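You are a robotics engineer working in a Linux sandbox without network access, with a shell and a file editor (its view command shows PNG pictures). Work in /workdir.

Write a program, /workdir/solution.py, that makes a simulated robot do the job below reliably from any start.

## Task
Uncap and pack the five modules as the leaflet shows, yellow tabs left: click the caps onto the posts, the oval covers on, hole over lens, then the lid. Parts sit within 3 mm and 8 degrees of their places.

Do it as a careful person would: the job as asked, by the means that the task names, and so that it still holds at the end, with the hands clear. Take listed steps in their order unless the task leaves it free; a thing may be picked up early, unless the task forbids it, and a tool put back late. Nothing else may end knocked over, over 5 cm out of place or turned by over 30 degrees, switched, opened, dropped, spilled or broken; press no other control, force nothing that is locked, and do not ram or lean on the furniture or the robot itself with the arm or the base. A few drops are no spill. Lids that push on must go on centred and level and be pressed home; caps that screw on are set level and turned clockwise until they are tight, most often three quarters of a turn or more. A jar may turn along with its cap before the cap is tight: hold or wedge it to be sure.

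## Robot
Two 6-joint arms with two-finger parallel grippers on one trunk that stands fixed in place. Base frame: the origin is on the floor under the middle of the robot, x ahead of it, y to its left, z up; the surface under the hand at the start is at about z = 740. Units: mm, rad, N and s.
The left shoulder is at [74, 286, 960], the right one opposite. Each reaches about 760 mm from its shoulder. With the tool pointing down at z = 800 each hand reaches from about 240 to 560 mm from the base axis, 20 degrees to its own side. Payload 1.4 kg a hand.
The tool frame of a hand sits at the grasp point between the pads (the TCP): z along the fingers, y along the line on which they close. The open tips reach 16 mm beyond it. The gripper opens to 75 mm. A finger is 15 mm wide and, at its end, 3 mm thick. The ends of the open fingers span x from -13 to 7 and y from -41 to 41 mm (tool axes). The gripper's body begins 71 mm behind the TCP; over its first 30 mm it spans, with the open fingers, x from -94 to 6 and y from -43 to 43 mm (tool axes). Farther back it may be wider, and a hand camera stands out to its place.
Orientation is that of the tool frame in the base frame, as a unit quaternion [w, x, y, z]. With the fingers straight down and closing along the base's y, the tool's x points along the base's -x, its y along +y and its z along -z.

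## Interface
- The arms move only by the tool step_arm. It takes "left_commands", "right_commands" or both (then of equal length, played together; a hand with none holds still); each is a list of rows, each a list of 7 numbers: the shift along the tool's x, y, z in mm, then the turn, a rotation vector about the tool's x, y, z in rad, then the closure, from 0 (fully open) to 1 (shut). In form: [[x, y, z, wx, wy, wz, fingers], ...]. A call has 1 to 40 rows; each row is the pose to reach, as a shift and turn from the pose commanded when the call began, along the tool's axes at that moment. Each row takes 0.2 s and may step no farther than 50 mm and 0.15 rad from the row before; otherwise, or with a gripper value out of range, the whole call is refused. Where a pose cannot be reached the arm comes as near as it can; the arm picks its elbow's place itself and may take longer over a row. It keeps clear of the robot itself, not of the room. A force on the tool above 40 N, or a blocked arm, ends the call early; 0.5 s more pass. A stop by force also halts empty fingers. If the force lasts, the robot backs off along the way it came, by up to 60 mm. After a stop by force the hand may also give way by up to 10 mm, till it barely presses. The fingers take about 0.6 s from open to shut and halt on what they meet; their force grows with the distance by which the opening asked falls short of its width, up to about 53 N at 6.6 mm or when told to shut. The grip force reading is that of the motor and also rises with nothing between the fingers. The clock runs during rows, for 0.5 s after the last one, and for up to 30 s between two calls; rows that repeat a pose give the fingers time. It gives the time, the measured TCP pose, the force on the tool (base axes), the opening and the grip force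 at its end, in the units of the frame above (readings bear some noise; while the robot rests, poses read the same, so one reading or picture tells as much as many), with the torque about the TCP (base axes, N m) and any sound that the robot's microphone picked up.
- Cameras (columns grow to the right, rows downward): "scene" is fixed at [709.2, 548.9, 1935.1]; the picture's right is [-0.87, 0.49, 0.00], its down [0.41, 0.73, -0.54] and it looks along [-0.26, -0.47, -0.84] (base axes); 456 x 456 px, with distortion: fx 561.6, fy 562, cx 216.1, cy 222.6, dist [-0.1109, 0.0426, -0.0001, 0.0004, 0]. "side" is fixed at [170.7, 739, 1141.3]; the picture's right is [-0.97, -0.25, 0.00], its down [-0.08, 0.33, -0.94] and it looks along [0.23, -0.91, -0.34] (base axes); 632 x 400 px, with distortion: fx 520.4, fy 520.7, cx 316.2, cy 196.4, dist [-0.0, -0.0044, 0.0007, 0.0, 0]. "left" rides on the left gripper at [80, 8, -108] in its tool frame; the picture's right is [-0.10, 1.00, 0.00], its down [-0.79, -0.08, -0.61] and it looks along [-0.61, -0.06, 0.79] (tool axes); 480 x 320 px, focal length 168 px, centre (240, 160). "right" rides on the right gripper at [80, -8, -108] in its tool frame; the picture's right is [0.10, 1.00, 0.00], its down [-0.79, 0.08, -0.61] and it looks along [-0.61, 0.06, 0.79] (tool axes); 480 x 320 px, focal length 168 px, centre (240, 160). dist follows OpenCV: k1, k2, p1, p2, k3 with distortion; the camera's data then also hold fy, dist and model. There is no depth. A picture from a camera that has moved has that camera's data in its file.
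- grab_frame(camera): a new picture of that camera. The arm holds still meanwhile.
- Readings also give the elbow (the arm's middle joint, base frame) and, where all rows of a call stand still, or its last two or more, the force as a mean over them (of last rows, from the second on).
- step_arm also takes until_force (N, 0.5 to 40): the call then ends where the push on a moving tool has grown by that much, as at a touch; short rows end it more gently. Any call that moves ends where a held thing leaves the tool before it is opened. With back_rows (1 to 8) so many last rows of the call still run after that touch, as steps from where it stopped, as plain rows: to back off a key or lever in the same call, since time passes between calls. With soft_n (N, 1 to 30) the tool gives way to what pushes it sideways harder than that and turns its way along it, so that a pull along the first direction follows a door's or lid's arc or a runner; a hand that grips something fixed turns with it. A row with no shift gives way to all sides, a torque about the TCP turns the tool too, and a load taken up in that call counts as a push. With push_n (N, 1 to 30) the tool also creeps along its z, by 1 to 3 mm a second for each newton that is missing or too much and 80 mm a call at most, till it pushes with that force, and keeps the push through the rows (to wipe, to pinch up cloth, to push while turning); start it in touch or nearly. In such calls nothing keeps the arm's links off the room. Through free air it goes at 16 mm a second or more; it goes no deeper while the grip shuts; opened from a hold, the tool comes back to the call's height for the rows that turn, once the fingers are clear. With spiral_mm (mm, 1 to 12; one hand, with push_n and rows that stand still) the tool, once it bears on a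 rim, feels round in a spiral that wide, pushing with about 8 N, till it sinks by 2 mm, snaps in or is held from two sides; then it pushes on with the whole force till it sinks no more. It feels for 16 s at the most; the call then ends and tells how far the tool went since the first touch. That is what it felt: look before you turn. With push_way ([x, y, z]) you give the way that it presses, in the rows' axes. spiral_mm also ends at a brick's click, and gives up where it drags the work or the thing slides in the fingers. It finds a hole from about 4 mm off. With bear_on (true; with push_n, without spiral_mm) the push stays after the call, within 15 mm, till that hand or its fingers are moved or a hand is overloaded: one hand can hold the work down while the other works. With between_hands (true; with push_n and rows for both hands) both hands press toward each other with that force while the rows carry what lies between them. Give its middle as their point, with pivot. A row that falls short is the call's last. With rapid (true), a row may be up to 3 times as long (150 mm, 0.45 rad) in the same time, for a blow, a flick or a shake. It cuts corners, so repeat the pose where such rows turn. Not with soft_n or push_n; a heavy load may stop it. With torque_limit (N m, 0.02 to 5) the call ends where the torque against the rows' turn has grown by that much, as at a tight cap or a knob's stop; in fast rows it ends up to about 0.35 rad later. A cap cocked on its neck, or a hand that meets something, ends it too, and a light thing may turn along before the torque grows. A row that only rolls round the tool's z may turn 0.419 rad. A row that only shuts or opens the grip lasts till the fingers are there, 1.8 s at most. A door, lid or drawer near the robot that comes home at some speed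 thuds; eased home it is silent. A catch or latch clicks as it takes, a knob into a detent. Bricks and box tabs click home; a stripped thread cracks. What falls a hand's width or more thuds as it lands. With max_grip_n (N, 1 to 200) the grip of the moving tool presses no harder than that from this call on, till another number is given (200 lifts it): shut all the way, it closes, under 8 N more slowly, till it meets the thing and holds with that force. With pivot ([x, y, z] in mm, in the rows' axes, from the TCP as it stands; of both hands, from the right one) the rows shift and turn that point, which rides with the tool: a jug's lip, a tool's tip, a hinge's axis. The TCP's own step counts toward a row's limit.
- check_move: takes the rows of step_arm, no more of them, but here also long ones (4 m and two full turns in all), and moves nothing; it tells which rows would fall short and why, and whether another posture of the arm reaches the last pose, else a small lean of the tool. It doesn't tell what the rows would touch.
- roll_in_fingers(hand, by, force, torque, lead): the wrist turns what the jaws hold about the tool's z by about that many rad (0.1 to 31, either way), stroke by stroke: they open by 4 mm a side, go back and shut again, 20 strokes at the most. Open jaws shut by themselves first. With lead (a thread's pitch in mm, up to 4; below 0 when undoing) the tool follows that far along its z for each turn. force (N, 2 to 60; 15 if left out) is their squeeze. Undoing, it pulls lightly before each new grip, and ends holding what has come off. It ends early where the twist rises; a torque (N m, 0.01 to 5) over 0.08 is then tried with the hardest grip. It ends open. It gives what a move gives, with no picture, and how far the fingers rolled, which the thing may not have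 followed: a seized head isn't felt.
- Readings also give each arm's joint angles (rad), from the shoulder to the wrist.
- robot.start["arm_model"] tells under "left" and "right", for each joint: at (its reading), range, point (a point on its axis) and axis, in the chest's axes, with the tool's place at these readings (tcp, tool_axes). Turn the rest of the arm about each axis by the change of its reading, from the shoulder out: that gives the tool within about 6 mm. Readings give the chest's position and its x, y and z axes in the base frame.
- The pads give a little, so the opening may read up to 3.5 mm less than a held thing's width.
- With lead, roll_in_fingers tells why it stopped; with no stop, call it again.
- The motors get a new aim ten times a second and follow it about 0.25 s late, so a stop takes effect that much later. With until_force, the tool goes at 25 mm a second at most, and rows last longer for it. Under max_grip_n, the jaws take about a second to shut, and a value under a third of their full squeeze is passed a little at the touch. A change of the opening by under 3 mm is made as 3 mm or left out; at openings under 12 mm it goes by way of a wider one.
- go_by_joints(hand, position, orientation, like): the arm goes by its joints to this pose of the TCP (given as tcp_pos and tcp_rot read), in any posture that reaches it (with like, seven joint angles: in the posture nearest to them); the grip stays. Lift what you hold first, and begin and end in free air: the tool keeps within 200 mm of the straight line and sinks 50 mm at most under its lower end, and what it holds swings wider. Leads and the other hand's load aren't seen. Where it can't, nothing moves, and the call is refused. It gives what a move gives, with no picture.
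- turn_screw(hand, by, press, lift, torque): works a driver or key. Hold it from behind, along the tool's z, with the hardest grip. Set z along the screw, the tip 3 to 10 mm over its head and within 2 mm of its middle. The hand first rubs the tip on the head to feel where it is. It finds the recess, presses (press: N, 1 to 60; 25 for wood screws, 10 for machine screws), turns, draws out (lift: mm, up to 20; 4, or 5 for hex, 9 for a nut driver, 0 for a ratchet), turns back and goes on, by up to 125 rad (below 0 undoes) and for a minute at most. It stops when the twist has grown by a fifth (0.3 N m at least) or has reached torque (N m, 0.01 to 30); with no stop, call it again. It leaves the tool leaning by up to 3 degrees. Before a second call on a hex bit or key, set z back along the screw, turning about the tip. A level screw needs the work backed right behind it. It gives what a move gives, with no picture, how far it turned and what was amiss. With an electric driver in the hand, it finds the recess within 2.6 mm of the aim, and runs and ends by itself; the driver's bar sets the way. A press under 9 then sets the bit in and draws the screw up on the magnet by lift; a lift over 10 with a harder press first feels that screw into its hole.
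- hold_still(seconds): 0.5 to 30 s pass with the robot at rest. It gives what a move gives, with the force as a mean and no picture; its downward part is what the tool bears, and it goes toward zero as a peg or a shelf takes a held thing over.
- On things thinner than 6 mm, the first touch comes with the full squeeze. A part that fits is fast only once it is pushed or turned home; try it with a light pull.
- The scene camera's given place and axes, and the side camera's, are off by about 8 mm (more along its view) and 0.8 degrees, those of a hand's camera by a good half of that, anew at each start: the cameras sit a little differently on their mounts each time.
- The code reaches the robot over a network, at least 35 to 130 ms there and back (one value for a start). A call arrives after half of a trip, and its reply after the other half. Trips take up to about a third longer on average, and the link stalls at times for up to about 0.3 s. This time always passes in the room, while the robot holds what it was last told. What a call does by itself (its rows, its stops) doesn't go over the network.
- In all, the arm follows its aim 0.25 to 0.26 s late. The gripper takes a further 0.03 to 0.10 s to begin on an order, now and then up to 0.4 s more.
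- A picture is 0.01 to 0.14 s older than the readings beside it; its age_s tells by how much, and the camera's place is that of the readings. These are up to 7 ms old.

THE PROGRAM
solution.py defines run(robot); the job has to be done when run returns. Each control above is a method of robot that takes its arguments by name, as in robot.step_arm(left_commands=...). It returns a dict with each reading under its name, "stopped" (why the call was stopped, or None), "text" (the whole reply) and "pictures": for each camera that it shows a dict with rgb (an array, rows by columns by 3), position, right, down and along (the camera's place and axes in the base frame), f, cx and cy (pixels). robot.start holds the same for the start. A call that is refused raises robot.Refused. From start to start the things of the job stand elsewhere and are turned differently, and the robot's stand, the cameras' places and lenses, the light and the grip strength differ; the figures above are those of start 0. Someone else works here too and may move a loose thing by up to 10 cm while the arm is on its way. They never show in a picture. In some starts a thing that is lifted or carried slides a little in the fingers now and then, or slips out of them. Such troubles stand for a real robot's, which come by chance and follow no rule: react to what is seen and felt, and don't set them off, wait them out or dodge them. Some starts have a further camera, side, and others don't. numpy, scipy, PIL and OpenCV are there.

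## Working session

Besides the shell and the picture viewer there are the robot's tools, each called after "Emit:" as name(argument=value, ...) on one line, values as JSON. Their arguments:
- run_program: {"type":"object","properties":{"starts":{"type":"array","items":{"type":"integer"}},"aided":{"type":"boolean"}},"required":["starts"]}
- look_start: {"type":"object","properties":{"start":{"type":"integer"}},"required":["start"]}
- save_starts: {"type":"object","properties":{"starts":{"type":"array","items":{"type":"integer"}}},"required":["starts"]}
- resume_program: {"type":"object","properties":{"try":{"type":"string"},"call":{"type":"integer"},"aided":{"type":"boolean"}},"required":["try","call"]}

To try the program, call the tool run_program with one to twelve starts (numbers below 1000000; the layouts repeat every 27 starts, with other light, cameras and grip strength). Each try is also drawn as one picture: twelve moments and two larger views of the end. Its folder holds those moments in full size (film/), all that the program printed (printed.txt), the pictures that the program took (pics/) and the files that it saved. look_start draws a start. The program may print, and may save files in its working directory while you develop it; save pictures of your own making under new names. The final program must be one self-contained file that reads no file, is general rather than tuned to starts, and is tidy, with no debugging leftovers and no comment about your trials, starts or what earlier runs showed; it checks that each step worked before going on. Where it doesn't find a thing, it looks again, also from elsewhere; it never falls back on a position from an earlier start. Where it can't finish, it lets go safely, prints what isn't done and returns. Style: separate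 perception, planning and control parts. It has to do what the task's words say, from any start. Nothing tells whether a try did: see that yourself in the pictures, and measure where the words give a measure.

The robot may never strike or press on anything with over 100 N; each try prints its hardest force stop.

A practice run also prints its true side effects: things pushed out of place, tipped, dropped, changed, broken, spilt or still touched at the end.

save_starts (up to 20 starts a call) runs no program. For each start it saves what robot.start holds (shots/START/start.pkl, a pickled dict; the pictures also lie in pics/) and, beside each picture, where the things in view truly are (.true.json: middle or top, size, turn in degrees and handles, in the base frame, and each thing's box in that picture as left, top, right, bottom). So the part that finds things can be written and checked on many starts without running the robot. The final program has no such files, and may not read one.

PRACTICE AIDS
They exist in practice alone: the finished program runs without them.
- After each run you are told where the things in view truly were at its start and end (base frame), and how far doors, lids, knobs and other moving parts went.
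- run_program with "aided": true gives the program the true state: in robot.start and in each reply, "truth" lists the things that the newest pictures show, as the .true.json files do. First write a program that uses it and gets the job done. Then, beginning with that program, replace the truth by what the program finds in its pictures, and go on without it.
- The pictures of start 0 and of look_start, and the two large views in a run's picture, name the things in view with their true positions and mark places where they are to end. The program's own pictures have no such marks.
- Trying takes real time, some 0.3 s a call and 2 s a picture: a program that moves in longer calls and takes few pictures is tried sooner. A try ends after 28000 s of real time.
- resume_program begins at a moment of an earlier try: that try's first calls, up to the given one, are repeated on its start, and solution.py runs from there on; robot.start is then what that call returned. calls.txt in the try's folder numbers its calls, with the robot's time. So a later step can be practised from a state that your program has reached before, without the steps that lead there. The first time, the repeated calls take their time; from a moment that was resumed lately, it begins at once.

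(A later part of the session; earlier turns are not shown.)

```bash
cd /workdir && cat src/d_scene.py
```

```text
# ======================================================================================
# Perception: what is where
# ======================================================================================

LOOSE = np.array([5.0, 5.0, 2.0, 0.008, 0.008, 0.2])       # the doubt about a thing that lies somewhere
PROPPED = np.array([5.0, 5.0, 3.0, 0.1, 0.04, 0.2])         # about a long one that has fallen on something
SEATED = np.array([1.5, 1.5, 1.5, 0.02, 0.02, 0.1])        # and about one that was just put in its place
SMALL_KINDS = (CAPPED, MODULE, CAP, COVER, OVERTURNED_COVER)
BENCH = ((150.0, -600.0), (780.0, 580.0))


class Thing:
    """A part of the job, with its pose and the covariance of that pose."""

    def __init__(self, kind, frame, kinds=None, score=1.0):
        self.kind, self.pose, self.seat = kind, frame, None
        self.kinds, self.score = kinds or (kind,), score    # what it may yet turn out to be, and how well it showed
        self.front = 0.0                                    # the evidence that it faces as the pose has it
        self.home = False                                   # whether it is known to be fast in its seat
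        self.failures = self.presses = 0
        self.propped = kind.long and frame[2, 3] > TABLE_Z + 2
        self.doubt()

    def doubt(self, spread=None):
        spread = spread if spread is not None else PROPPED if self.propped else LOOSE
        self.covariance = np.diag(np.square(spread)) if np.ndim(spread) == 1 else spread
        self.seen_from = None

    @property
    def place(self):
        return self.pose[:3, 3]

    @property
    def level(self):
        """Its pose without the slight tilt that stems from errors of sight."""
        return self.pose if self.propped and self.seat is None else flat_pose(*self.place, yaw_of(self.pose))

    @property
    def hull(self):
        return apply(self.pose, self.kind.shape.corners)

    @property
    def footing(self):
        """The height of the highest side of its foot."""
        return self.place[2] + np.max(np.abs(self.pose[2, :2]) * self.kind.size[:2])

    @property
    def block(self):
        half_x, half_y, radius = self.kind.size if self.seat is None else self.kind.waist
        block = Block(self.pose, half_x, half_y, self.kind.height, radius)
        if self.kind is BLISTER:
            return Hollowed(block, [Block(self.pose @ frame, POCKET_HALF, POCKET_HALF, 40, 8.2) for frame in POCKETS])
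        return block

    def lies_in(self, blister):
        return blister is not self and (np.abs(apply(inverse(blister.pose), self.place)[:2]) < blister.kind.size[:2]).all()

    def refine(self, shot, reach=0.0, turns=(0.0,), shape=None, enough=0.6):
        """Take in one more shot; false if the thing does not show where it should."""
        shape = shape or (self.kind.shape if self.seat is None else self.kind.seated)
        start = self.pose
        if reach:
            start = search_near([shot], shape, start, reach, turns, limit=0.1 if self.kind is LID else 0.4)[1]
        if self.kind is LID and reach > 10:
            start = slide_lid(shot, start)
        expected = self.pose @ flat_pose(0, 0, 0, yaw_of(inverse(self.pose) @ start))
        spin = np.kron(np.eye(2), expected[:3, :3].T @ self.pose[:3, :3])
        drift = 0.3 + 0.008 * np.linalg.norm(shot.eye - self.seen_from) if self.seen_from is not None else 0.0
        covariance = spin @ self.covariance @ spin.T + np.diag(np.square([drift, drift, drift, 1e-3, 1e-3, 4e-3]))
        fit = fit_shape(shot, shape, start, covariance, expected, (3, 2, 1.5), 2.5 if self.kind is LID else 5.0)
        if fit.share < enough or fit.matched < 8:
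            return False
        if not self.kind.period:
            fit.pose = fit.pose @ flat_pose(0, 0, 0, -yaw_of(inverse(expected) @ fit.pose))
        self.pose, self.seen_from = fit.pose, shot.eye
        self.covariance = np.linalg.inv(np.linalg.inv(covariance) + fit.information)
        return True

    def shows_seated(self, shot):
        """Whether the thing shows in its seat, fully down and facing the right way; its pose is brought up to date."""
        if self.kind is MODULE:
            frame = track_tab(shot, self.pose)
            frame = None if frame is None else turn_about_tab(shot, frame)
            if frame is None or np.linalg.norm((frame - self.pose)[:3, 3]) > 6:
                return False
            self.pose = frame
            return True
        height = self.place[2]
        self.doubt(SEATED)
        if not self.refine(shot, 2, span(12 * DEG, 6 * DEG) if self.kind is COVER else [0]):
            return False
        if self.kind is BLISTER:
            if self.footing > height + 2.0:
                return False
            self.pose = flat_pose(*self.place[:2], height, yaw_of(self.pose))
            self.doubt(SEATED * [1, 1, 0.03, 0.03, 0.03, 1])
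            self.refine(shot)
        return self.kind is not COVER or ring_evidence(shot, self.pose) > -0.05

    def find_front(self, shot, least=0.0):
        """Turn the pose of a module or a cover if the thing proves to face another way."""
        turn = tab_turn(shot, self.pose) if self.kind is MODULE else None
        if turn is not None:
            self.front = 1.0
        elif self.kind is COVER:
            self.front += ring_evidence(shot, self.pose)
            turn, self.front = np.pi * (self.front < 0), abs(self.front)
        if turn is not None and abs(turn) > least:
            spin = np.kron(np.eye(2), rotation(turn * UP))
            self.pose, self.covariance = self.pose @ flat_pose(0, 0, 0, turn), spin.T @ self.covariance @ spin


class Scene:
    """The fixtures and the things on the bench."""

    def __init__(self):
        self.plate, self.leaflet, self.things, self.trays = None, None, [], []
        self.strangers = []     # the room taken by what has turned up where nothing was known to be

    def count(self, *kinds):
        return sum(thing.kind in kinds for thing in self.things)

    def forget(self, *things):
        self.things = [thing for thing in self.things if thing not in things]

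    def loose(self, *kinds):
        return [thing for thing in self.things if thing.kind in kinds and thing.seat is None]

    def seated(self, kind, seat=0):
        return next((thing for thing in self.things if thing.kind is kind and thing.seat == seat), None)

    def seat_pose(self, kind, seat):
        if kind is BLISTER:
            return self.plate @ NEST
        if kind is CAP:
            return raised(self.plate @ POSTS[seat], CAP_ON_POST)
        if kind is COVER:
            return raised(self.seat_pose(MODULE, seat), COVER_ON_MODULE)
        blister = self.seated(BLISTER).level
        return raised(blister, LID_ON_BLISTER) if kind is LID else blister @ POCKETS[seat]

    # ---- obstacles

    def floors(self):
        """The level surfaces above the table on which a thing may stand."""
        return ([Block(frame, *half, TRAY_FLOOR) for frame, half in self.trays]
                + [Block(self.plate @ pose([-41.25, 0, 0]), 68, 119, PLATE_TOP)])

    def floor_at(self, place):
        point = np.r_[place[:2], TABLE_Z + 1]
        for blister in self.things:
            if blister.kind is BLISTER and Thing(CAP, pose(point)).lies_in(blister):
                return blister.place[2] + POCKET_FLOOR
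        return TABLE_Z + max([2 * block.half[2] for block in self.floors() if block.distance(point) < 0], default=0)

    def resting(self, kind, frame):
        """The pose in which a long thing lies at this place, on whatever is under it."""
        xy = grid(span(kind.size[0] - 4, 4), span(kind.size[1] - 4, 4))
        columns = apply(frame, np.column_stack([xy, 0 * xy[:, 0]]))[:, None] + np.outer(np.arange(0.5, 40), UP)
        filled = np.any([block.distance(columns) < 0 for block in self.floors() + self.blocks()], axis=0)
        heights = (filled * np.arange(1, 41)).max(1)
        plane = linprog([1, 0, 0], -np.column_stack([np.ones(len(xy)), xy]), -heights, bounds=(None, None)).x
        return frame @ pose(plane[0] * UP, rotation([np.arctan(plane[2]), -np.arctan(plane[1]), 0]))

    def tray_walls(self):
        wall = TRAY_RIM / 2
        return [block for frame, (half_x, half_y) in self.trays for side in (-1, 1)
                for block in (Block(frame @ pose([side * (half_x - wall), 0, 0]), wall, half_y, TRAY_HEIGHT),
                              Block(frame @ pose([0, side * (half_y - wall), 0]), half_x, wall, TRAY_HEIGHT))]

    def blocks(self, without=()):
        """What stands above the floors."""
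        if self.plate is None:
            return []
        blocks = [thing.block for thing in self.things if thing not in without] + self.tray_walls() + self.strangers
        blocks += [Block(self.plate @ frame, 12.6, 12.6, POST_HEIGHT, 12.6) for frame in POSTS]
        for side in (-1, 1):
            blocks.append(Block(self.plate @ pose([-75, side * 80.5, PLATE_TOP]), 22.5, 9.5, 5))
            blocks.append(Block(self.plate @ pose([-41.25, side * 131, 0]), 13, 13, 7))
        leaflet, half = (self.leaflet, LEAFLET_HALF) if self.leaflet is not None else (self.plate @ pose([70, 0, 0]), 330)
        blocks.append(Block(leaflet @ LEAFLET_FACE @ pose([0, 0, -12]), LEAFLET_SLANT / 2 + 6, half + 6, 18))
        blocks.append(Block(leaflet @ pose([90, 0, 0]), 88, half + 3, 4))
        return blocks

    # ---- what a camera should see

    def landmark(self):
        """The plate with what is fixed on it, as one shape, and the bodies that may hide it."""
        parts = [PLATE_RIM] + [Placed(POST, frame) for k, frame in enumerate(POSTS) if not self.seated(CAP, k)]
        parts += [Placed(Shape(Solid([CAP_BODY[0] + CAP_ON_POST * UP, CAP_BODY[1] + CAP_ON_POST * UP,
                                      stack(circle(12.62, 1.6), [(0, 0)])[0]], 30, BLUE),
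                               Placed(CAP_DISC, pose(CAP_ON_POST * UP))), frame)
                  for k, frame in enumerate(POSTS) if self.seated(CAP, k)]
        blister = self.seated(BLISTER)
        if blister:
            rims = [rim for k, rim in enumerate(POCKET_RIMS) if not self.seated(MODULE, k)]
            parts.append(Placed(Shape(FLANGE, *rims), inverse(self.plate) @ blister.pose))
        else:
            parts.append(BRACKETS)
        hulls = [self.cover_of(thing) for thing in self.things
                 if thing.seat is None or thing.kind not in (CAP, BLISTER)]
        return Shape(*parts), hulls

    def cover_of(self, thing):
        half_x, half_y, _ = thing.kind.size
        if thing.kind.long:
            return apply(thing.pose, box_corners((-half_x, -half_y, 0), (half_x, half_y, thing.kind.height)))
        return thing.hull

    def clutter(self, thing):
        """The small bodies that could hide this thing or be mistaken for its outline."""
        hulls = [other.hull for other in self.things if not other.kind.long and other is not thing]
        hulls += [apply(self.plate @ frame, POST.corners) for frame in POSTS]
        return [hull for hull in hulls if thing.kind.long or np.hypot(*(hull.mean(0) - thing.place)[:2]) > 10]

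    def fixtures(self):
        hulls = [apply(self.plate, PLATE_RIM.corners)] + [apply(self.plate @ frame, POST.corners) for frame in POSTS]
        return hulls + ([apply(self.leaflet, LEAFLET.corners)] if self.leaflet is not None else [])

    # ---- finding things

    def find_leaflet(self, shots):
        steps = grid(np.arange(50, 260, 6.0), span(180, 12), [0], [0], [0], span(24 * DEG, 2 * DEG))
        frames = self.plate @ step_pose(steps)
        scores = sum(contrast(shot, LEAFLET, frames, blur=3.0, limit=0.2) for shot in shots) / len(shots)
        if scores.max() > 0.03:
            self.leaflet = search_near(shots, LEAFLET, frames[scores.argmax()], 12, span(2 * DEG, DEG), 2.0, limit=0.2)[1]

    def find_trays(self, shots):
        self.trays, ground = [], Map(*BENCH, TABLE_Z + TRAY_HEIGHT)
        for half in TRAY_SIZES:
            known = [Block(frame, x, y, TRAY_HEIGHT).corners for frame, (x, y) in self.trays]
            score, frame = ground.match([shot.masked(self.fixtures() + known, 4) for shot in shots], half, RED, 0.05)
            if score > 0.25:
                rim = Rim(rounded_box(*half, 0, 8.0), 0, TRAY_HEIGHT, RED, BRIGHT)
                self.trays.append((search_near(shots, rim, frame, 5, span(1.5 * DEG, 0.5 * DEG))[1], half))

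    def confirm(self, shots):
        """Forget the loose things that do not show where they were."""
        for thing in self.loose(BLISTER, LID, *SMALL_KINDS):
            thing.doubt()
            views = [shot.masked(self.clutter(thing), 1) for shot in self.nearest(shots, thing.pose)]
            if views and not any(thing.refine(shot, 5, enough=0.7) for shot in views):
                self.forget(thing)

    @staticmethod
    def nearest(shots, frame):
        """The three closest shots with a free view of this place."""
        return sorted((shot for shot in shots if shot.share_seen(CAPPED.shape, frame) > 0.9),
                      key=lambda shot: np.linalg.norm(shot.eye - frame[:3, 3]))[:3]

    def find_in_pockets(self, shots):
        """Look for modules that sit as they should in pockets which were thought to be empty."""
        for seat in range(5) if self.seated(BLISTER) else ():
            module = Thing(MODULE, self.seat_pose(MODULE, seat))
            module.seat = seat
            if not self.seated(MODULE, seat) and sum(map(module.shows_seated, self.nearest(shots, module.pose))) > 1:
                module.home = True
                self.things.append(module)

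    def find_long(self, shots, kind, lead=None):
        """Look for the blister or the lid on the bare table, then on whatever it may have fallen on at the lead."""
        things, walls = [self.cover_of(thing) for thing in self.things], [block.corners for block in self.tray_walls()]
        look = (0.15, POCKET_RIMS) if kind is BLISTER else (0.008, ())
        clear = [shot.masked(things + walls + self.fixtures() + [block.corners for block in self.floors()], 1) for shot in shots]
        score, frame = Map((90, BENCH[0][1]), (680, 350), TABLE_Z + kind.height).match(clear, kind.size[:2], GREY, *look)
        dbg('   long', kind.name, '%.2f' % score, frame[:2, 3], '%.0f' % (yaw_of(frame) / DEG))  # DEV
        if score > (0.2 if kind is BLISTER else 0.33):
            self.things.append(Thing(kind, frame))
        elif lead is not None:
            clear = [shot.masked(things + (walls + self.fixtures()[1:]) * (kind is LID), 1) for shot in shots]
            maps = [Map(lead[:2] - 150, lead[:2] + 150, TABLE_Z + floor + kind.height) for floor in (0, 7, 14, 21)]
            score, frame = max((ground.match(clear, kind.size[:2], GREY, *look, 100) for ground in maps), key=lambda pair: pair[0])
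            dbg('   long near', kind.name, '%.2f' % score, frame[:2, 3], '%.0f' % (yaw_of(frame) / DEG))  # DEV
            if score > 0.16:
                self.things.append(Thing(kind, self.resting(kind, frame)))

    def find_small(self, shots, wanted):
        """Look for modules, caps and covers; wanted tells how many of each kind are missing."""
        kinds, ground = tuple(kind for kind in wanted if wanted[kind] > 0), Map(*BENCH, TABLE_Z + 14)
        hulls = [apply(self.leaflet, LEAFLET.corners)] if self.leaflet is not None else []
        shots = [shot.masked(hulls) for shot in shots]
        taken = [thing.place for thing in self.things if not thing.kind.long] + [(self.plate @ post)[:3, 3] for post in POSTS]
        tried, found = [], []
        for spot in (spot for shot in shots[::-1] if kinds for spot in ground.dark_spots(shot)):
            if all(np.hypot(*(spot - other)[:2]) > gap for others, gap in ((taken, 17), (tried, 5)) for other in others):
                tried.append(spot)
                frame = flat_pose(*spot[:2], self.floor_at(spot))
                thing = self.identify(self.nearest(shots, frame), frame, kinds)
                if thing and all(np.hypot(*(thing.place - other)[:2]) > 15 for other in taken):
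                    found.append(thing)
                    taken.append(thing.place)
        for kind in kinds:
            alike = [thing for thing in found if kind is (COVER if thing.kind is OVERTURNED_COVER else thing.kind)]
            dbg('   found', kind.name, np.array([t.score for t in alike]), 'of', len(tried))  # DEV
            self.things += sorted(alike, key=lambda thing: -thing.score)[:wanted[kind]]

    def note_strangers(self, shot, place):
        """Look for small things that someone has put near this place; true if there are any."""
        known, count = [thing.place for thing in self.things if not thing.kind.long and thing.place[2] < place[2] + 30], len(self.strangers)
        for spot in Map(place[:2] - 90, place[:2] + 90, place[2] + 10).dark_spots(shot):
            if np.hypot(*(spot - place)[:2]) < 42 and all(np.hypot(*(spot - other)[:2]) > 15 for other in known):
                found = self.identify([shot], flat_pose(*spot[:2], self.floor_at(spot)), (MODULE, CAP, CAPPED, COVER))
                dbg('    stranger', spot, found and (found.kind.name, found.score))  # DEV
                self.strangers += [found.block] if found and found.score > 0.2 else []
        return len(self.strangers) > count

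    def identify(self, shots, frame, kinds, reach=9.0):
        """The small thing of one of these kinds that shows best near the frame, or None."""
        best = None
        for kind in kinds if shots else ():
            shape = COVER_BODY if kind is COVER else kind.shape
            turns = np.arange(0, np.pi if kind.period else 1e-3, 20 * DEG)
            starts = [search_near([shot], shape, frame, reach, turns, 1.5, blur=0.8)[1] for shot in shots]
            scores, fits = zip(*[match(shot, shape, flat_pose(*start[:2, 3], self.floor_at(start[:3, 3]), yaw_of(start)))
                                 for shot, start in zip(shots, starts)])
            fit = fits[int(np.argmax(scores))]
            if np.mean(scores) > (best.score if best else 0.12) and fit.share > 0.72:
                rings = [contrast(shot, COVER_RING, np.array([each.pose, each.pose @ HALF_TURN]), blur=0.6, limit=1.0).max()
                         for shot, each in zip(shots, fits)]
                best = Thing(OVERTURNED_COVER if kind is COVER and max(rings) < 0.28 else kind, fit.pose, kinds, np.mean(scores))
                best.find_front(shots[int(np.argmax(scores))])
        return best
```

```bash
cd /workdir && cat src/c_vision.py
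```

```text
# ======================================================================================
# Perception: pictures, and fitting shapes to them
# ======================================================================================

GAMMA = 2.2


def shade(light):
    """The picture's value for an amount of light."""
    return 255 * np.maximum(light, 0) ** (1 / GAMMA)


def sample(image, uv):
    """The image's values at any array of pixel positions."""
    flat = np.asarray(uv, np.float32).reshape(-1, 2)
    padded = np.zeros((-(-len(flat) // 1024) * 1024, 2), np.float32)
    padded[:len(flat)] = flat
    if not len(flat):
        return np.zeros(np.shape(uv)[:-1] + image.shape[2:], image.dtype)
    values = cv2.remap(image, padded.reshape(-1, 1024, 2), None, cv2.INTER_CUBIC, borderMode=cv2.BORDER_REPLICATE)
    return values.reshape((-1,) + image.shape[2:])[:len(flat)].reshape(np.shape(uv)[:-1] + image.shape[2:])


def picture_pose(picture):
    return pose(picture["position"], nearest_rotation(np.transpose([picture[k] for k in ("right", "down", "along")])))


class Shot:
    """A picture without distortion, the pose of its camera, and the pixels that are hidden."""

    def __init__(self, picture, camera=None):
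        self.camera = picture_pose(picture) if camera is None else camera
        self.focal = np.array([picture["f"], picture.get("fy", picture["f"])])
        self.centre = np.array([picture["cx"], picture["cy"]]) - 0.5
        rgb = np.ascontiguousarray(picture["rgb"], np.uint8)
        if "dist" in picture:
            matrix = np.array([[self.focal[0], 0, self.centre[0]], [0, self.focal[1], self.centre[1]], [0, 0, 1]])
            rgb = cv2.undistort(rgb, matrix, np.array(picture["dist"], float))
        self.rgb = rgb.astype(np.float32)
        light = (self.rgb / 255) ** GAMMA
        red, green, blue = np.moveaxis(light, -1, 0)
        self.channels = [light.mean(2), blue.copy(), light.max(2), red - green, green - blue + 0.005, (red - green) / (red + green + 0.01)]
        self.hidden = np.zeros(rgb.shape[:2], np.uint8)
        self.blurred = {}

    def smooth(self, channel, blur):
        if (channel, blur) not in self.blurred:
            self.blurred[channel, blur] = cv2.GaussianBlur(np.log(shade(self.channels[channel]) + 15), (0, 0), blur)
        return self.blurred[channel, blur]

    @property
    def eye(self):
        return self.camera[:3, 3]

    def pixels(self, local):
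        return local[..., :2] / np.maximum(local[..., 2:], 0.1) * self.focal + self.centre

    def project(self, points):
        return self.pixels(apply(inverse(self.camera), points))

    def on_plane(self, uv, height):
        local = (np.asarray(uv, float) - self.centre) / self.focal
        rays = np.concatenate([local, np.ones(local.shape[:-1] + (1,))], -1) @ self.camera[:3, :3].T
        return self.eye + rays * (height - self.eye[2]) / np.minimum(rays[..., 2:], -1e-3)

    def masked(self, hulls, margin=2):
        """The same shot with these convex bodies hidden as well."""
        shot = Shot.__new__(Shot)
        shot.__dict__.update(self.__dict__)
        mask = np.zeros_like(self.hidden)
        for hull in hulls:
            local = apply(inverse(self.camera), hull)
            if local[:, 2].max() > 5:
                uv = np.round(np.clip(self.pixels(local), -4000, 4000)).astype(np.int32)
                cv2.fillConvexPoly(mask, cv2.convexHull(uv), 1)
        if margin:
            mask = cv2.dilate(mask, cv2.getStructuringElement(cv2.MORPH_ELLIPSE, (2 * margin + 1,) * 2))
        shot.hidden = self.hidden | mask
        return shot

    def sees(self, uv):
        ij = np.round(uv).astype(int)
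        size = np.array(self.hidden.shape[::-1])
        inside = ((ij >= 3) & (ij < size - 3)).all(-1)
        ij = np.clip(ij, 0, size - 1)
        return inside & (self.hidden[ij[..., 1], ij[..., 0]] == 0)

    def share_seen(self, shape, frame):
        points = shape.edges(apply(inverse(frame), self.eye))[0]
        return self.sees(self.project(apply(frame, points))).sum() / max(len(points), 1)

    def edge_pixels(self, frame, points, tangents):
        """Where edges of a thing at this pose (or these poses) lie, and their outward normals."""
        relative = inverse(self.camera) @ frame
        local = apply(relative, points)
        normal = np.cross(local, tangents @ np.swapaxes(relative[..., :3, :3], -1, -2))[..., :2]
        return self.pixels(local), normal / (np.linalg.norm(normal, axis=-1, keepdims=True) + 1e-9), local


def find_edges(image, uv, normals, reach, polarity):
    """The offset and the height of the clearest step in brightness along each normal."""
    offsets = np.arange(-reach - 1, reach + 1.01, 0.5)
    lines = uv[:, None] + offsets[:, None] * normals[:, None]
    sideways = (normals[:, ::-1] * [1, -1])[:, None]
    profile = sample(image, np.stack([lines - sideways, lines, lines + sideways])).mean(0)
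    slope, offsets = profile[:, 2:] - profile[:, :-2], offsets[1:-1]
    slope = np.where(polarity[:, None] == EITHER, np.abs(slope), slope * polarity[:, None])
    height = np.abs(shade(profile[:, 2:]) - shade(profile[:, :-2])) * (slope > 0)
    peak = np.zeros(slope.shape, bool)
    peak[:, 1:-1] = (slope[:, 1:-1] >= slope[:, :-2]) & (slope[:, 1:-1] > slope[:, 2:])
    merit = np.where(peak, height, 0) * np.exp(-0.5 * (offsets / reach) ** 2)
    k, rows = merit.argmax(1).clip(1, len(offsets) - 2), np.arange(len(uv))
    before, best, after = slope[rows, k - 1], slope[rows, k], slope[rows, k + 1]
    found = merit.max(1) > 0
    offset = offsets[k] + 0.25 * (before - after) / np.minimum(before - 2 * best + after, -1e-12)
    return np.where(found, offset, 0), np.where(found, height[rows, k], 0)


def contrast(shot, shape, frames, blur=1.2, limit=0.4):
    """For each pose, how well the shape's edges lie on steps in brightness."""
    eye = apply(inverse(frames[len(frames) // 2]), shot.eye)
    (points, tangents, channel, polarity), scores = shape.edges(eye), []
    for first in range(0, len(frames), 1000):
        uv, normals, _ = shot.edge_pixels(frames[first:first + 1000], points, tangents)
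        steps = np.zeros(uv.shape[:2], np.float32)
        for k in np.unique(channel):
            image = shot.smooth(k, blur)
            here, stride = uv[:, channel == k], normals[:, channel == k] * 1.3 * blur
            steps[:, channel == k] = sample(image, here + stride) - sample(image, here - stride)
        steps = np.clip(np.where(polarity == EITHER, np.abs(steps), steps * polarity), -limit, limit)
        seen = shot.sees(uv)
        scores.append((steps * seen).sum(1) / np.maximum(seen.sum(1), 0.5 * len(points) + 1))
    return np.concatenate(scores)


def best_pose(shot, shape, frames, **options):
    return frames[contrast(shot, shape, frames, **options).argmax()]


def search_near(shots, shape, frame, reach, turns=(0.0,), step=1.0, **options):
    """The best contrast of a shape that is shifted and turned on its floor, and its pose there."""
    shifts, found = pose(grid(span(reach, step), span(reach, step), [0])), []
    for turn in turns:
        frames = frame @ shifts @ flat_pose(0, 0, 0, turn)
        scores = np.mean([contrast(shot, shape, frames, **options) for shot in shots], axis=0)
        found.append((scores.max(), frames[scores.argmax()]))
    return max(found, key=lambda pair: pair[0])


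def slide_lid(shot, frame):
    """The pose of a lid whose sides are placed well, slid until its ends fit too."""
    steps = grid(span(102, 1.5), span(2, 1), [0])
    scores = sum(contrast(shot, shape, frame @ pose(steps), limit=0.1) for shape in (LID.shape, LID_ENDS))
    return frame @ pose(steps[(scores * (1 - np.abs(steps[:, 0]) / 600)).argmax()])


class Fit:
    """A shape's pose as found in a shot; information is about a step in the thing's own frame."""

    def __init__(self, frame, information, matched, visible):
        self.pose, self.information, self.matched = frame, information, matched
        self.share = matched / max(visible, 1)


def fit_shape(shot, shape, start, spread, expected=None, reaches=(4, 2.5, 1.5), faintest=5.0):
    """Move a shape from the start pose onto the picture's edges.

    spread holds the standard deviations, or the covariance, of a step from the expected pose, in
    the thing's frame. A slight bloom of all bright areas over the dark ones is allowed for.
    """
    expected = start if expected is None else expected
    prior = np.diag(1 / np.square(spread)) if np.ndim(spread) == 1 else np.linalg.inv(spread)
    frame = start
    for reach in reaches:
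        points, tangents, channel, polarity = shape.edges(apply(inverse(frame), shot.eye))
        uv, normals, _ = shot.edge_pixels(frame, points, tangents)
        seen = shot.sees(uv)
        offset, height = np.zeros(len(uv)), np.zeros(len(uv))
        for k in np.unique(channel[seen]):
            pick = seen & (channel == k)
            offset[pick], height[pick] = find_edges(shot.channels[k], uv[pick], normals[pick], reach, polarity[pick])
        target = uv + offset[:, None] * normals
        clear = (height > faintest) * np.minimum(1, height / (3 * faintest))
        for scale in np.array([0.6, 0.4, 0.3, 0.3]) * reach:
            relative = inverse(shot.camera) @ frame
            local = apply(relative, points)
            error = ((shot.pixels(local) - target) * normals).sum(1)
            depth = np.maximum(local[:, 2:], 5.0)
            across = normals * shot.focal / depth
            pull = np.column_stack([across, -(across * local[:, :2] / depth).sum(1)]) @ relative[:3, :3]
            jacobian = np.hstack([pull, np.cross(points, pull)])
            weight = clear / (1 + (error / scale) ** 2) ** 2 / 0.4 ** 2
            bloom = weight * polarity / np.sqrt(weight @ polarity ** 2 + 0.15 ** -2)
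            weighted = jacobian.T * weight - np.outer(jacobian.T @ bloom, bloom)
            information = weighted @ jacobian
            gradient = weighted @ error + prior @ pose_step(inverse(expected) @ frame)
            frame = frame @ step_pose(-np.linalg.solve(information + prior, gradient))
    return Fit(frame, information, int(((clear > 0) & (np.abs(error) < 0.7)).sum()), int(seen.sum()))


def ledge_evidence(shot, frame, shifts):
    """For each lengthwise shift of a held lid, how plainly its nearer ledge pales the red of the tray behind."""
    way = np.sign(apply(inverse(frame), shot.eye)[0])

    def tint(low, high):
        points = grid(way * np.arange(low, high, 0.5), span(15, 1.5), [LID_ON_BLISTER]) + shifts[:, None, None] * np.array([1, 0, 0])
        return np.median(sample(shot.channels[TINT], shot.project(apply(frame, points))), axis=1)

    inside, ledge, outside = tint(78, 85), tint(86.5, 89.5), tint(91.5, 97.5)
    return np.minimum(2 * np.minimum(inside - ledge, outside - inside), outside - ledge).clip(0, 0.2)


def gauge_lid(shot, expected):
    """The exact pose of a held lid that is seen against a red tray, or None if that is in doubt."""
    shifts = span(22, 0.5)
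    frames = expected @ pose(np.outer(shifts, [1, 0, 0]))
    scores = sum(contrast(shot, shape, frames, blur=0.7, limit=0.15) for shape in (LID_LEDGE, LID_OVER_TRAY))
    scores += 0.6 * (ledge_evidence(shot, expected, shifts) * (np.abs(shifts[:, None] - shifts) <= 4)).max(1)
    best = scores.argmax()
    fit = fit_shape(shot, LID_OVER_TRAY, frames[best], [3, 0.3, 2, 0.01, 0.02, 0.015], reaches=(2, 1.5), faintest=2.5)
    dbg('    gauge', shifts[best], '%.3f %.3f %.2f' % (scores[best], scores[np.abs(shifts - shifts[best]) > 2].max(), fit.share))  # DEV
    return fit.pose if scores[best] > scores[np.abs(shifts - shifts[best]) > 2].max() + 0.015 and fit.share > 0.3 else None


def find_mount(picture, tool):
    """The hand camera's true pose in the tool frame, from the outline of the open fingers."""
    nominal = inverse(tool) @ picture_pose(picture)
    shot = Shot(picture, np.eye(4))
    expected = inverse(nominal)
    fingers = Fingers(75.0)
    start = best_pose(shot, fingers, pose(grid(span(10, 2), span(10, 2), span(20, 4))) @ expected, blur=1.5)
    fit = fit_shape(shot, fingers, start, [6, 6, 6, 0.006, 0.006, 0.006], expected, (4, 3, 2, 1.5))
    return inverse(fit.pose), fit.share


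def blobs(mask, smallest):
    count, _, stats, centres = cv2.connectedComponentsWithStats(mask.astype(np.uint8))
    return [(centres[k], stats[k, 4]) for k in range(1, count) if stats[k, 4] >= smallest]


def yellowness(rgb):
    red, green, blue = np.moveaxis(rgb, -1, 0)
    return (np.minimum(red, 1.15 * green) - blue) / (red + 20)


def guess_plate(shots):
    """The plate's rough pose, from its row of five yellow posts, or None."""
    row = POST_PITCH * np.arange(-2, 3)
    best, best_score = None, 2.5
    for shot in shots:
        found = [shot.on_plane(uv, TABLE_Z + 17)[:2] for uv, _ in blobs(yellowness(shot.rgb) > 0.42, 15)]
        found = np.array([xy for xy in found if 200 < xy[0] < 750 and abs(xy[1]) < 450]).reshape(-1, 2)
        for a, b in itertools.permutations(found, 2):
            gaps = round(np.linalg.norm(b - a) / POST_PITCH)
            along = (b - a) / np.linalg.norm(b - a)
            if not 2 <= gaps <= 4 or along[1] < 0.7:
                continue
            posts = a + (row[:, None] - row[0]) * (b - a) / (gaps * POST_PITCH)
            miss = np.linalg.norm(posts[:, None] - found, axis=2).min(1)
            score = np.exp(-(miss / 8) ** 2).sum() - abs(np.linalg.norm(b - a) / gaps - POST_PITCH) / 10
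            if score > best_score:
                best, best_score = flat_pose(*posts[2], TABLE_Z, np.arctan2(-along[0], along[1])), score
    return best


def search_plate(shot, shape, expected):
    """The plate's pose in a shot whose camera may be off by several degrees."""
    frame = expected
    for turn, roll, depth, step, blur in ((0.26, 0.12, 0.0, 0.02, 2.5), (0.03, 0.06, 24.0, 0.01, 1.5)):
        steps = grid([0], [0], span(depth, 8.0), span(turn, step), span(turn, step), span(roll, 2 * step))
        frame = best_pose(shot, shape, shot.camera @ step_pose(steps) @ inverse(shot.camera) @ frame, blur=blur)
    return fit_shape(shot, shape, frame, [20, 20, 20, 0.1, 0.1, 0.1], reaches=(7, 5, 3, 2, 1.5))


class Map:
    """A grid on a level plane, onto which shots are laid."""

    CELL = 2.0

    def __init__(self, low, high, height):
        xs, ys = (np.arange(a, b, self.CELL) for a, b in zip(low, high))
        self.points = grid(xs, ys, [height]).reshape(len(xs), len(ys), 3)

    def lay(self, shot, image):
        """The image's values on the grid, and where the shot has a fair view of it."""
        uv = shot.project(self.points)
        rays = shot.eye - self.points
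        return sample(image, uv), shot.sees(uv) & (rays[..., 2] > 0.4 * np.linalg.norm(rays, axis=-1))

    def slopes(self, shots, channel, faint):
        """The direction of the sharp steps in brightness that the shots agree on."""
        total, count = 0.0, 0.5
        for shot in shots:
            image, seen = self.lay(shot, shot.smooth(channel, 0.5))
            image = cv2.GaussianBlur(image, (0, 0), 1.2)
            slope = np.stack(np.gradient(image), -1)
            broad = np.linalg.norm(cv2.GaussianBlur(slope, (0, 0), 4.0), axis=-1, keepdims=True)
            seen = cv2.erode(seen.astype(np.uint8), np.ones((5, 5)))[..., None]
            total = total + seen * slope / (np.linalg.norm(slope, axis=-1, keepdims=True) + broad + faint)
            count = count + seen
        return (total / count).astype(np.float32)

    def match(self, shots, half, channel, faint, holes=(), border=0.0):
        """The best place, away from the border, for a bright rectangle with dark holes, and how well it shows."""
        slopes = self.slopes(shots, channel, faint)
        xy, normals = rounded_box(*half, 0, self.CELL)
        ends = np.abs(normals[:, 0]) > 0.5
        weights = np.where(ends, 0.4 / ends.sum(), 0.6 / (~ends).sum()) / (1 + bool(holes))
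        for hole in holes:
            xy, normals = np.vstack([xy, hole.xy]), np.vstack([normals, -hole.normal])
            weights = np.r_[weights, np.full(len(hole.xy), 0.5 / len(holes) / len(hole.xy))]
        allowed = np.minimum(self.points - self.points[0, 0], self.points[-1, -1] - self.points)[..., :2].min(-1) >= border
        size, found = int(np.hypot(*half) / self.CELL) + 2, []
        for yaw in np.arange(0, np.pi, 1.5 * DEG):
            turn = rotation(yaw * UP)[:2, :2]
            kernel = np.zeros((2 * size + 1, 2 * size + 1, 2), np.float32)
            cells = np.round(xy @ turn.T / self.CELL).astype(int) + size
            np.add.at(kernel, tuple(cells.T), -weights[:, None] * normals @ turn.T)
            score = allowed * sum(cv2.filter2D(slopes[..., k], -1, kernel[..., k], borderType=cv2.BORDER_CONSTANT) for k in (0, 1))
            x, y, _ = self.points.reshape(-1, 3)[score.argmax()]
            found.append((float(score.max()), x, y, yaw))
        score, x, y, yaw = max(found)
        return score, flat_pose(x, y, TABLE_Z, yaw)

    def dark_spots(self, shot):
        """The middles of dark patches of the size of a module or a cover."""
        image, seen = self.lay(shot, shade(shot.channels[VALUE]))
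        around = cv2.medianBlur(np.clip(image, 0, 255).astype(np.uint8), 41)
        dark = cv2.morphologyEx((image < 0.68 * around).astype(np.uint8), cv2.MORPH_CLOSE, np.ones((3, 3)))
        dark = cv2.morphologyEx(dark * seen, cv2.MORPH_OPEN, np.ones((3, 3)))
        return [self.points[int(round(row)), int(round(column))] for (column, row), area in blobs(dark, 25) if area < 420]


def match(shot, shape, start):
    """How well a small thing that stands near this pose shows, and its fit."""
    fit = fit_shape(shot, shape, start, [3, 3, 1, 1e-3, 1e-3, 0.3], reaches=(2, 1.5))
    return contrast(shot, shape, fit.pose[None], blur=0.6, limit=0.6)[0] * fit.share ** 2, fit


def tab_turn(shot, frame):
    """By how much a module's pose has to be turned for the yellow tab to be where it shows; None if it does not."""
    turns = np.arange(-np.pi, np.pi, 2 * DEG)
    frames = frame @ pose(axes=rotation(turns[:, None] * UP))
    points = apply(frames, TAB + grid([-0.3], span(3, 1.5), [-1.5, -0.5, 0.5]))
    uv, rays = shot.project(points), shot.eye - points.mean(1)
    facing = (frames[:, :3, 0] * rays).sum(1) < 0.25 * np.linalg.norm(rays, axis=1)
    yellow = yellowness(sample(shot.rgb, uv))
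    scores = (yellow - np.median(yellow)).mean(1) * facing
    best = scores.argmax()
    return turns[best] - 1.5 * DEG if scores[best] > 0.15 and shot.sees(uv[best]).mean() > 0.7 else None


def track_tab(shot, frame):
    """The pose of a module that has slid in its pocket, from its yellow tab; None if that does not show."""
    point = apply(frame, TAB)
    uv = shot.project(point) + grid(span(8, 0.4), span(8, 0.4)) * shot.focal / np.linalg.norm(shot.eye - point)
    red, green, blue = (np.maximum(sample(shot.rgb, uv), 1).T / 255) ** GAMMA
    yellow = red + green - blue * np.median((red + green) / blue)
    weights = np.clip(yellow / yellow.max() - 0.25, 0, 0.35)
    head = sample(shot.rgb, shot.project(apply(frame, grid([-3, 0, 3], [-5, 0, 5], [13, 18])))).mean(1)
    bright = np.percentile(red + green, 90)
    if yellow.max() < 0.13 * bright or not 25 < np.count_nonzero(weights) < 260 or 2 * (np.median(head) / 255) ** GAMMA > 0.16 * bright:
        return None
    return shifted(frame, shot.on_plane(weights @ uv / weights.sum(), point[2]) - point)


def turn_about_tab(shot, frame):
    """The pose of a module whose tab is placed well, turned so that its head fits too; None if that does not show."""
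    turns = span(36 * DEG, DEG)
    frames = frame @ pose(TAB, rotation(turns[:, None] * UP)) @ pose(-TAB)
    scores = contrast(shot, MODULE.seated, frames, blur=0.6, limit=1.0)
    return frames[max(scores.argmax() - 1, 0)] if scores.max() > 0.25 else None


def ring_evidence(shot, frame):
    """Above zero if a cover's white ring, which lies off its middle, is where the pose has it; below if opposite."""
    outline = fit_shape(shot, COVER_BODY, frame, [2, 2, 1, 1e-3, 1e-3, 0.1], reaches=(2, 1.5))
    rings = contrast(shot, COVER_RING, np.array([outline.pose, outline.pose @ HALF_TURN]), blur=0.6, limit=1.0)
    return (rings[0] - rings[1]) * outline.share
```

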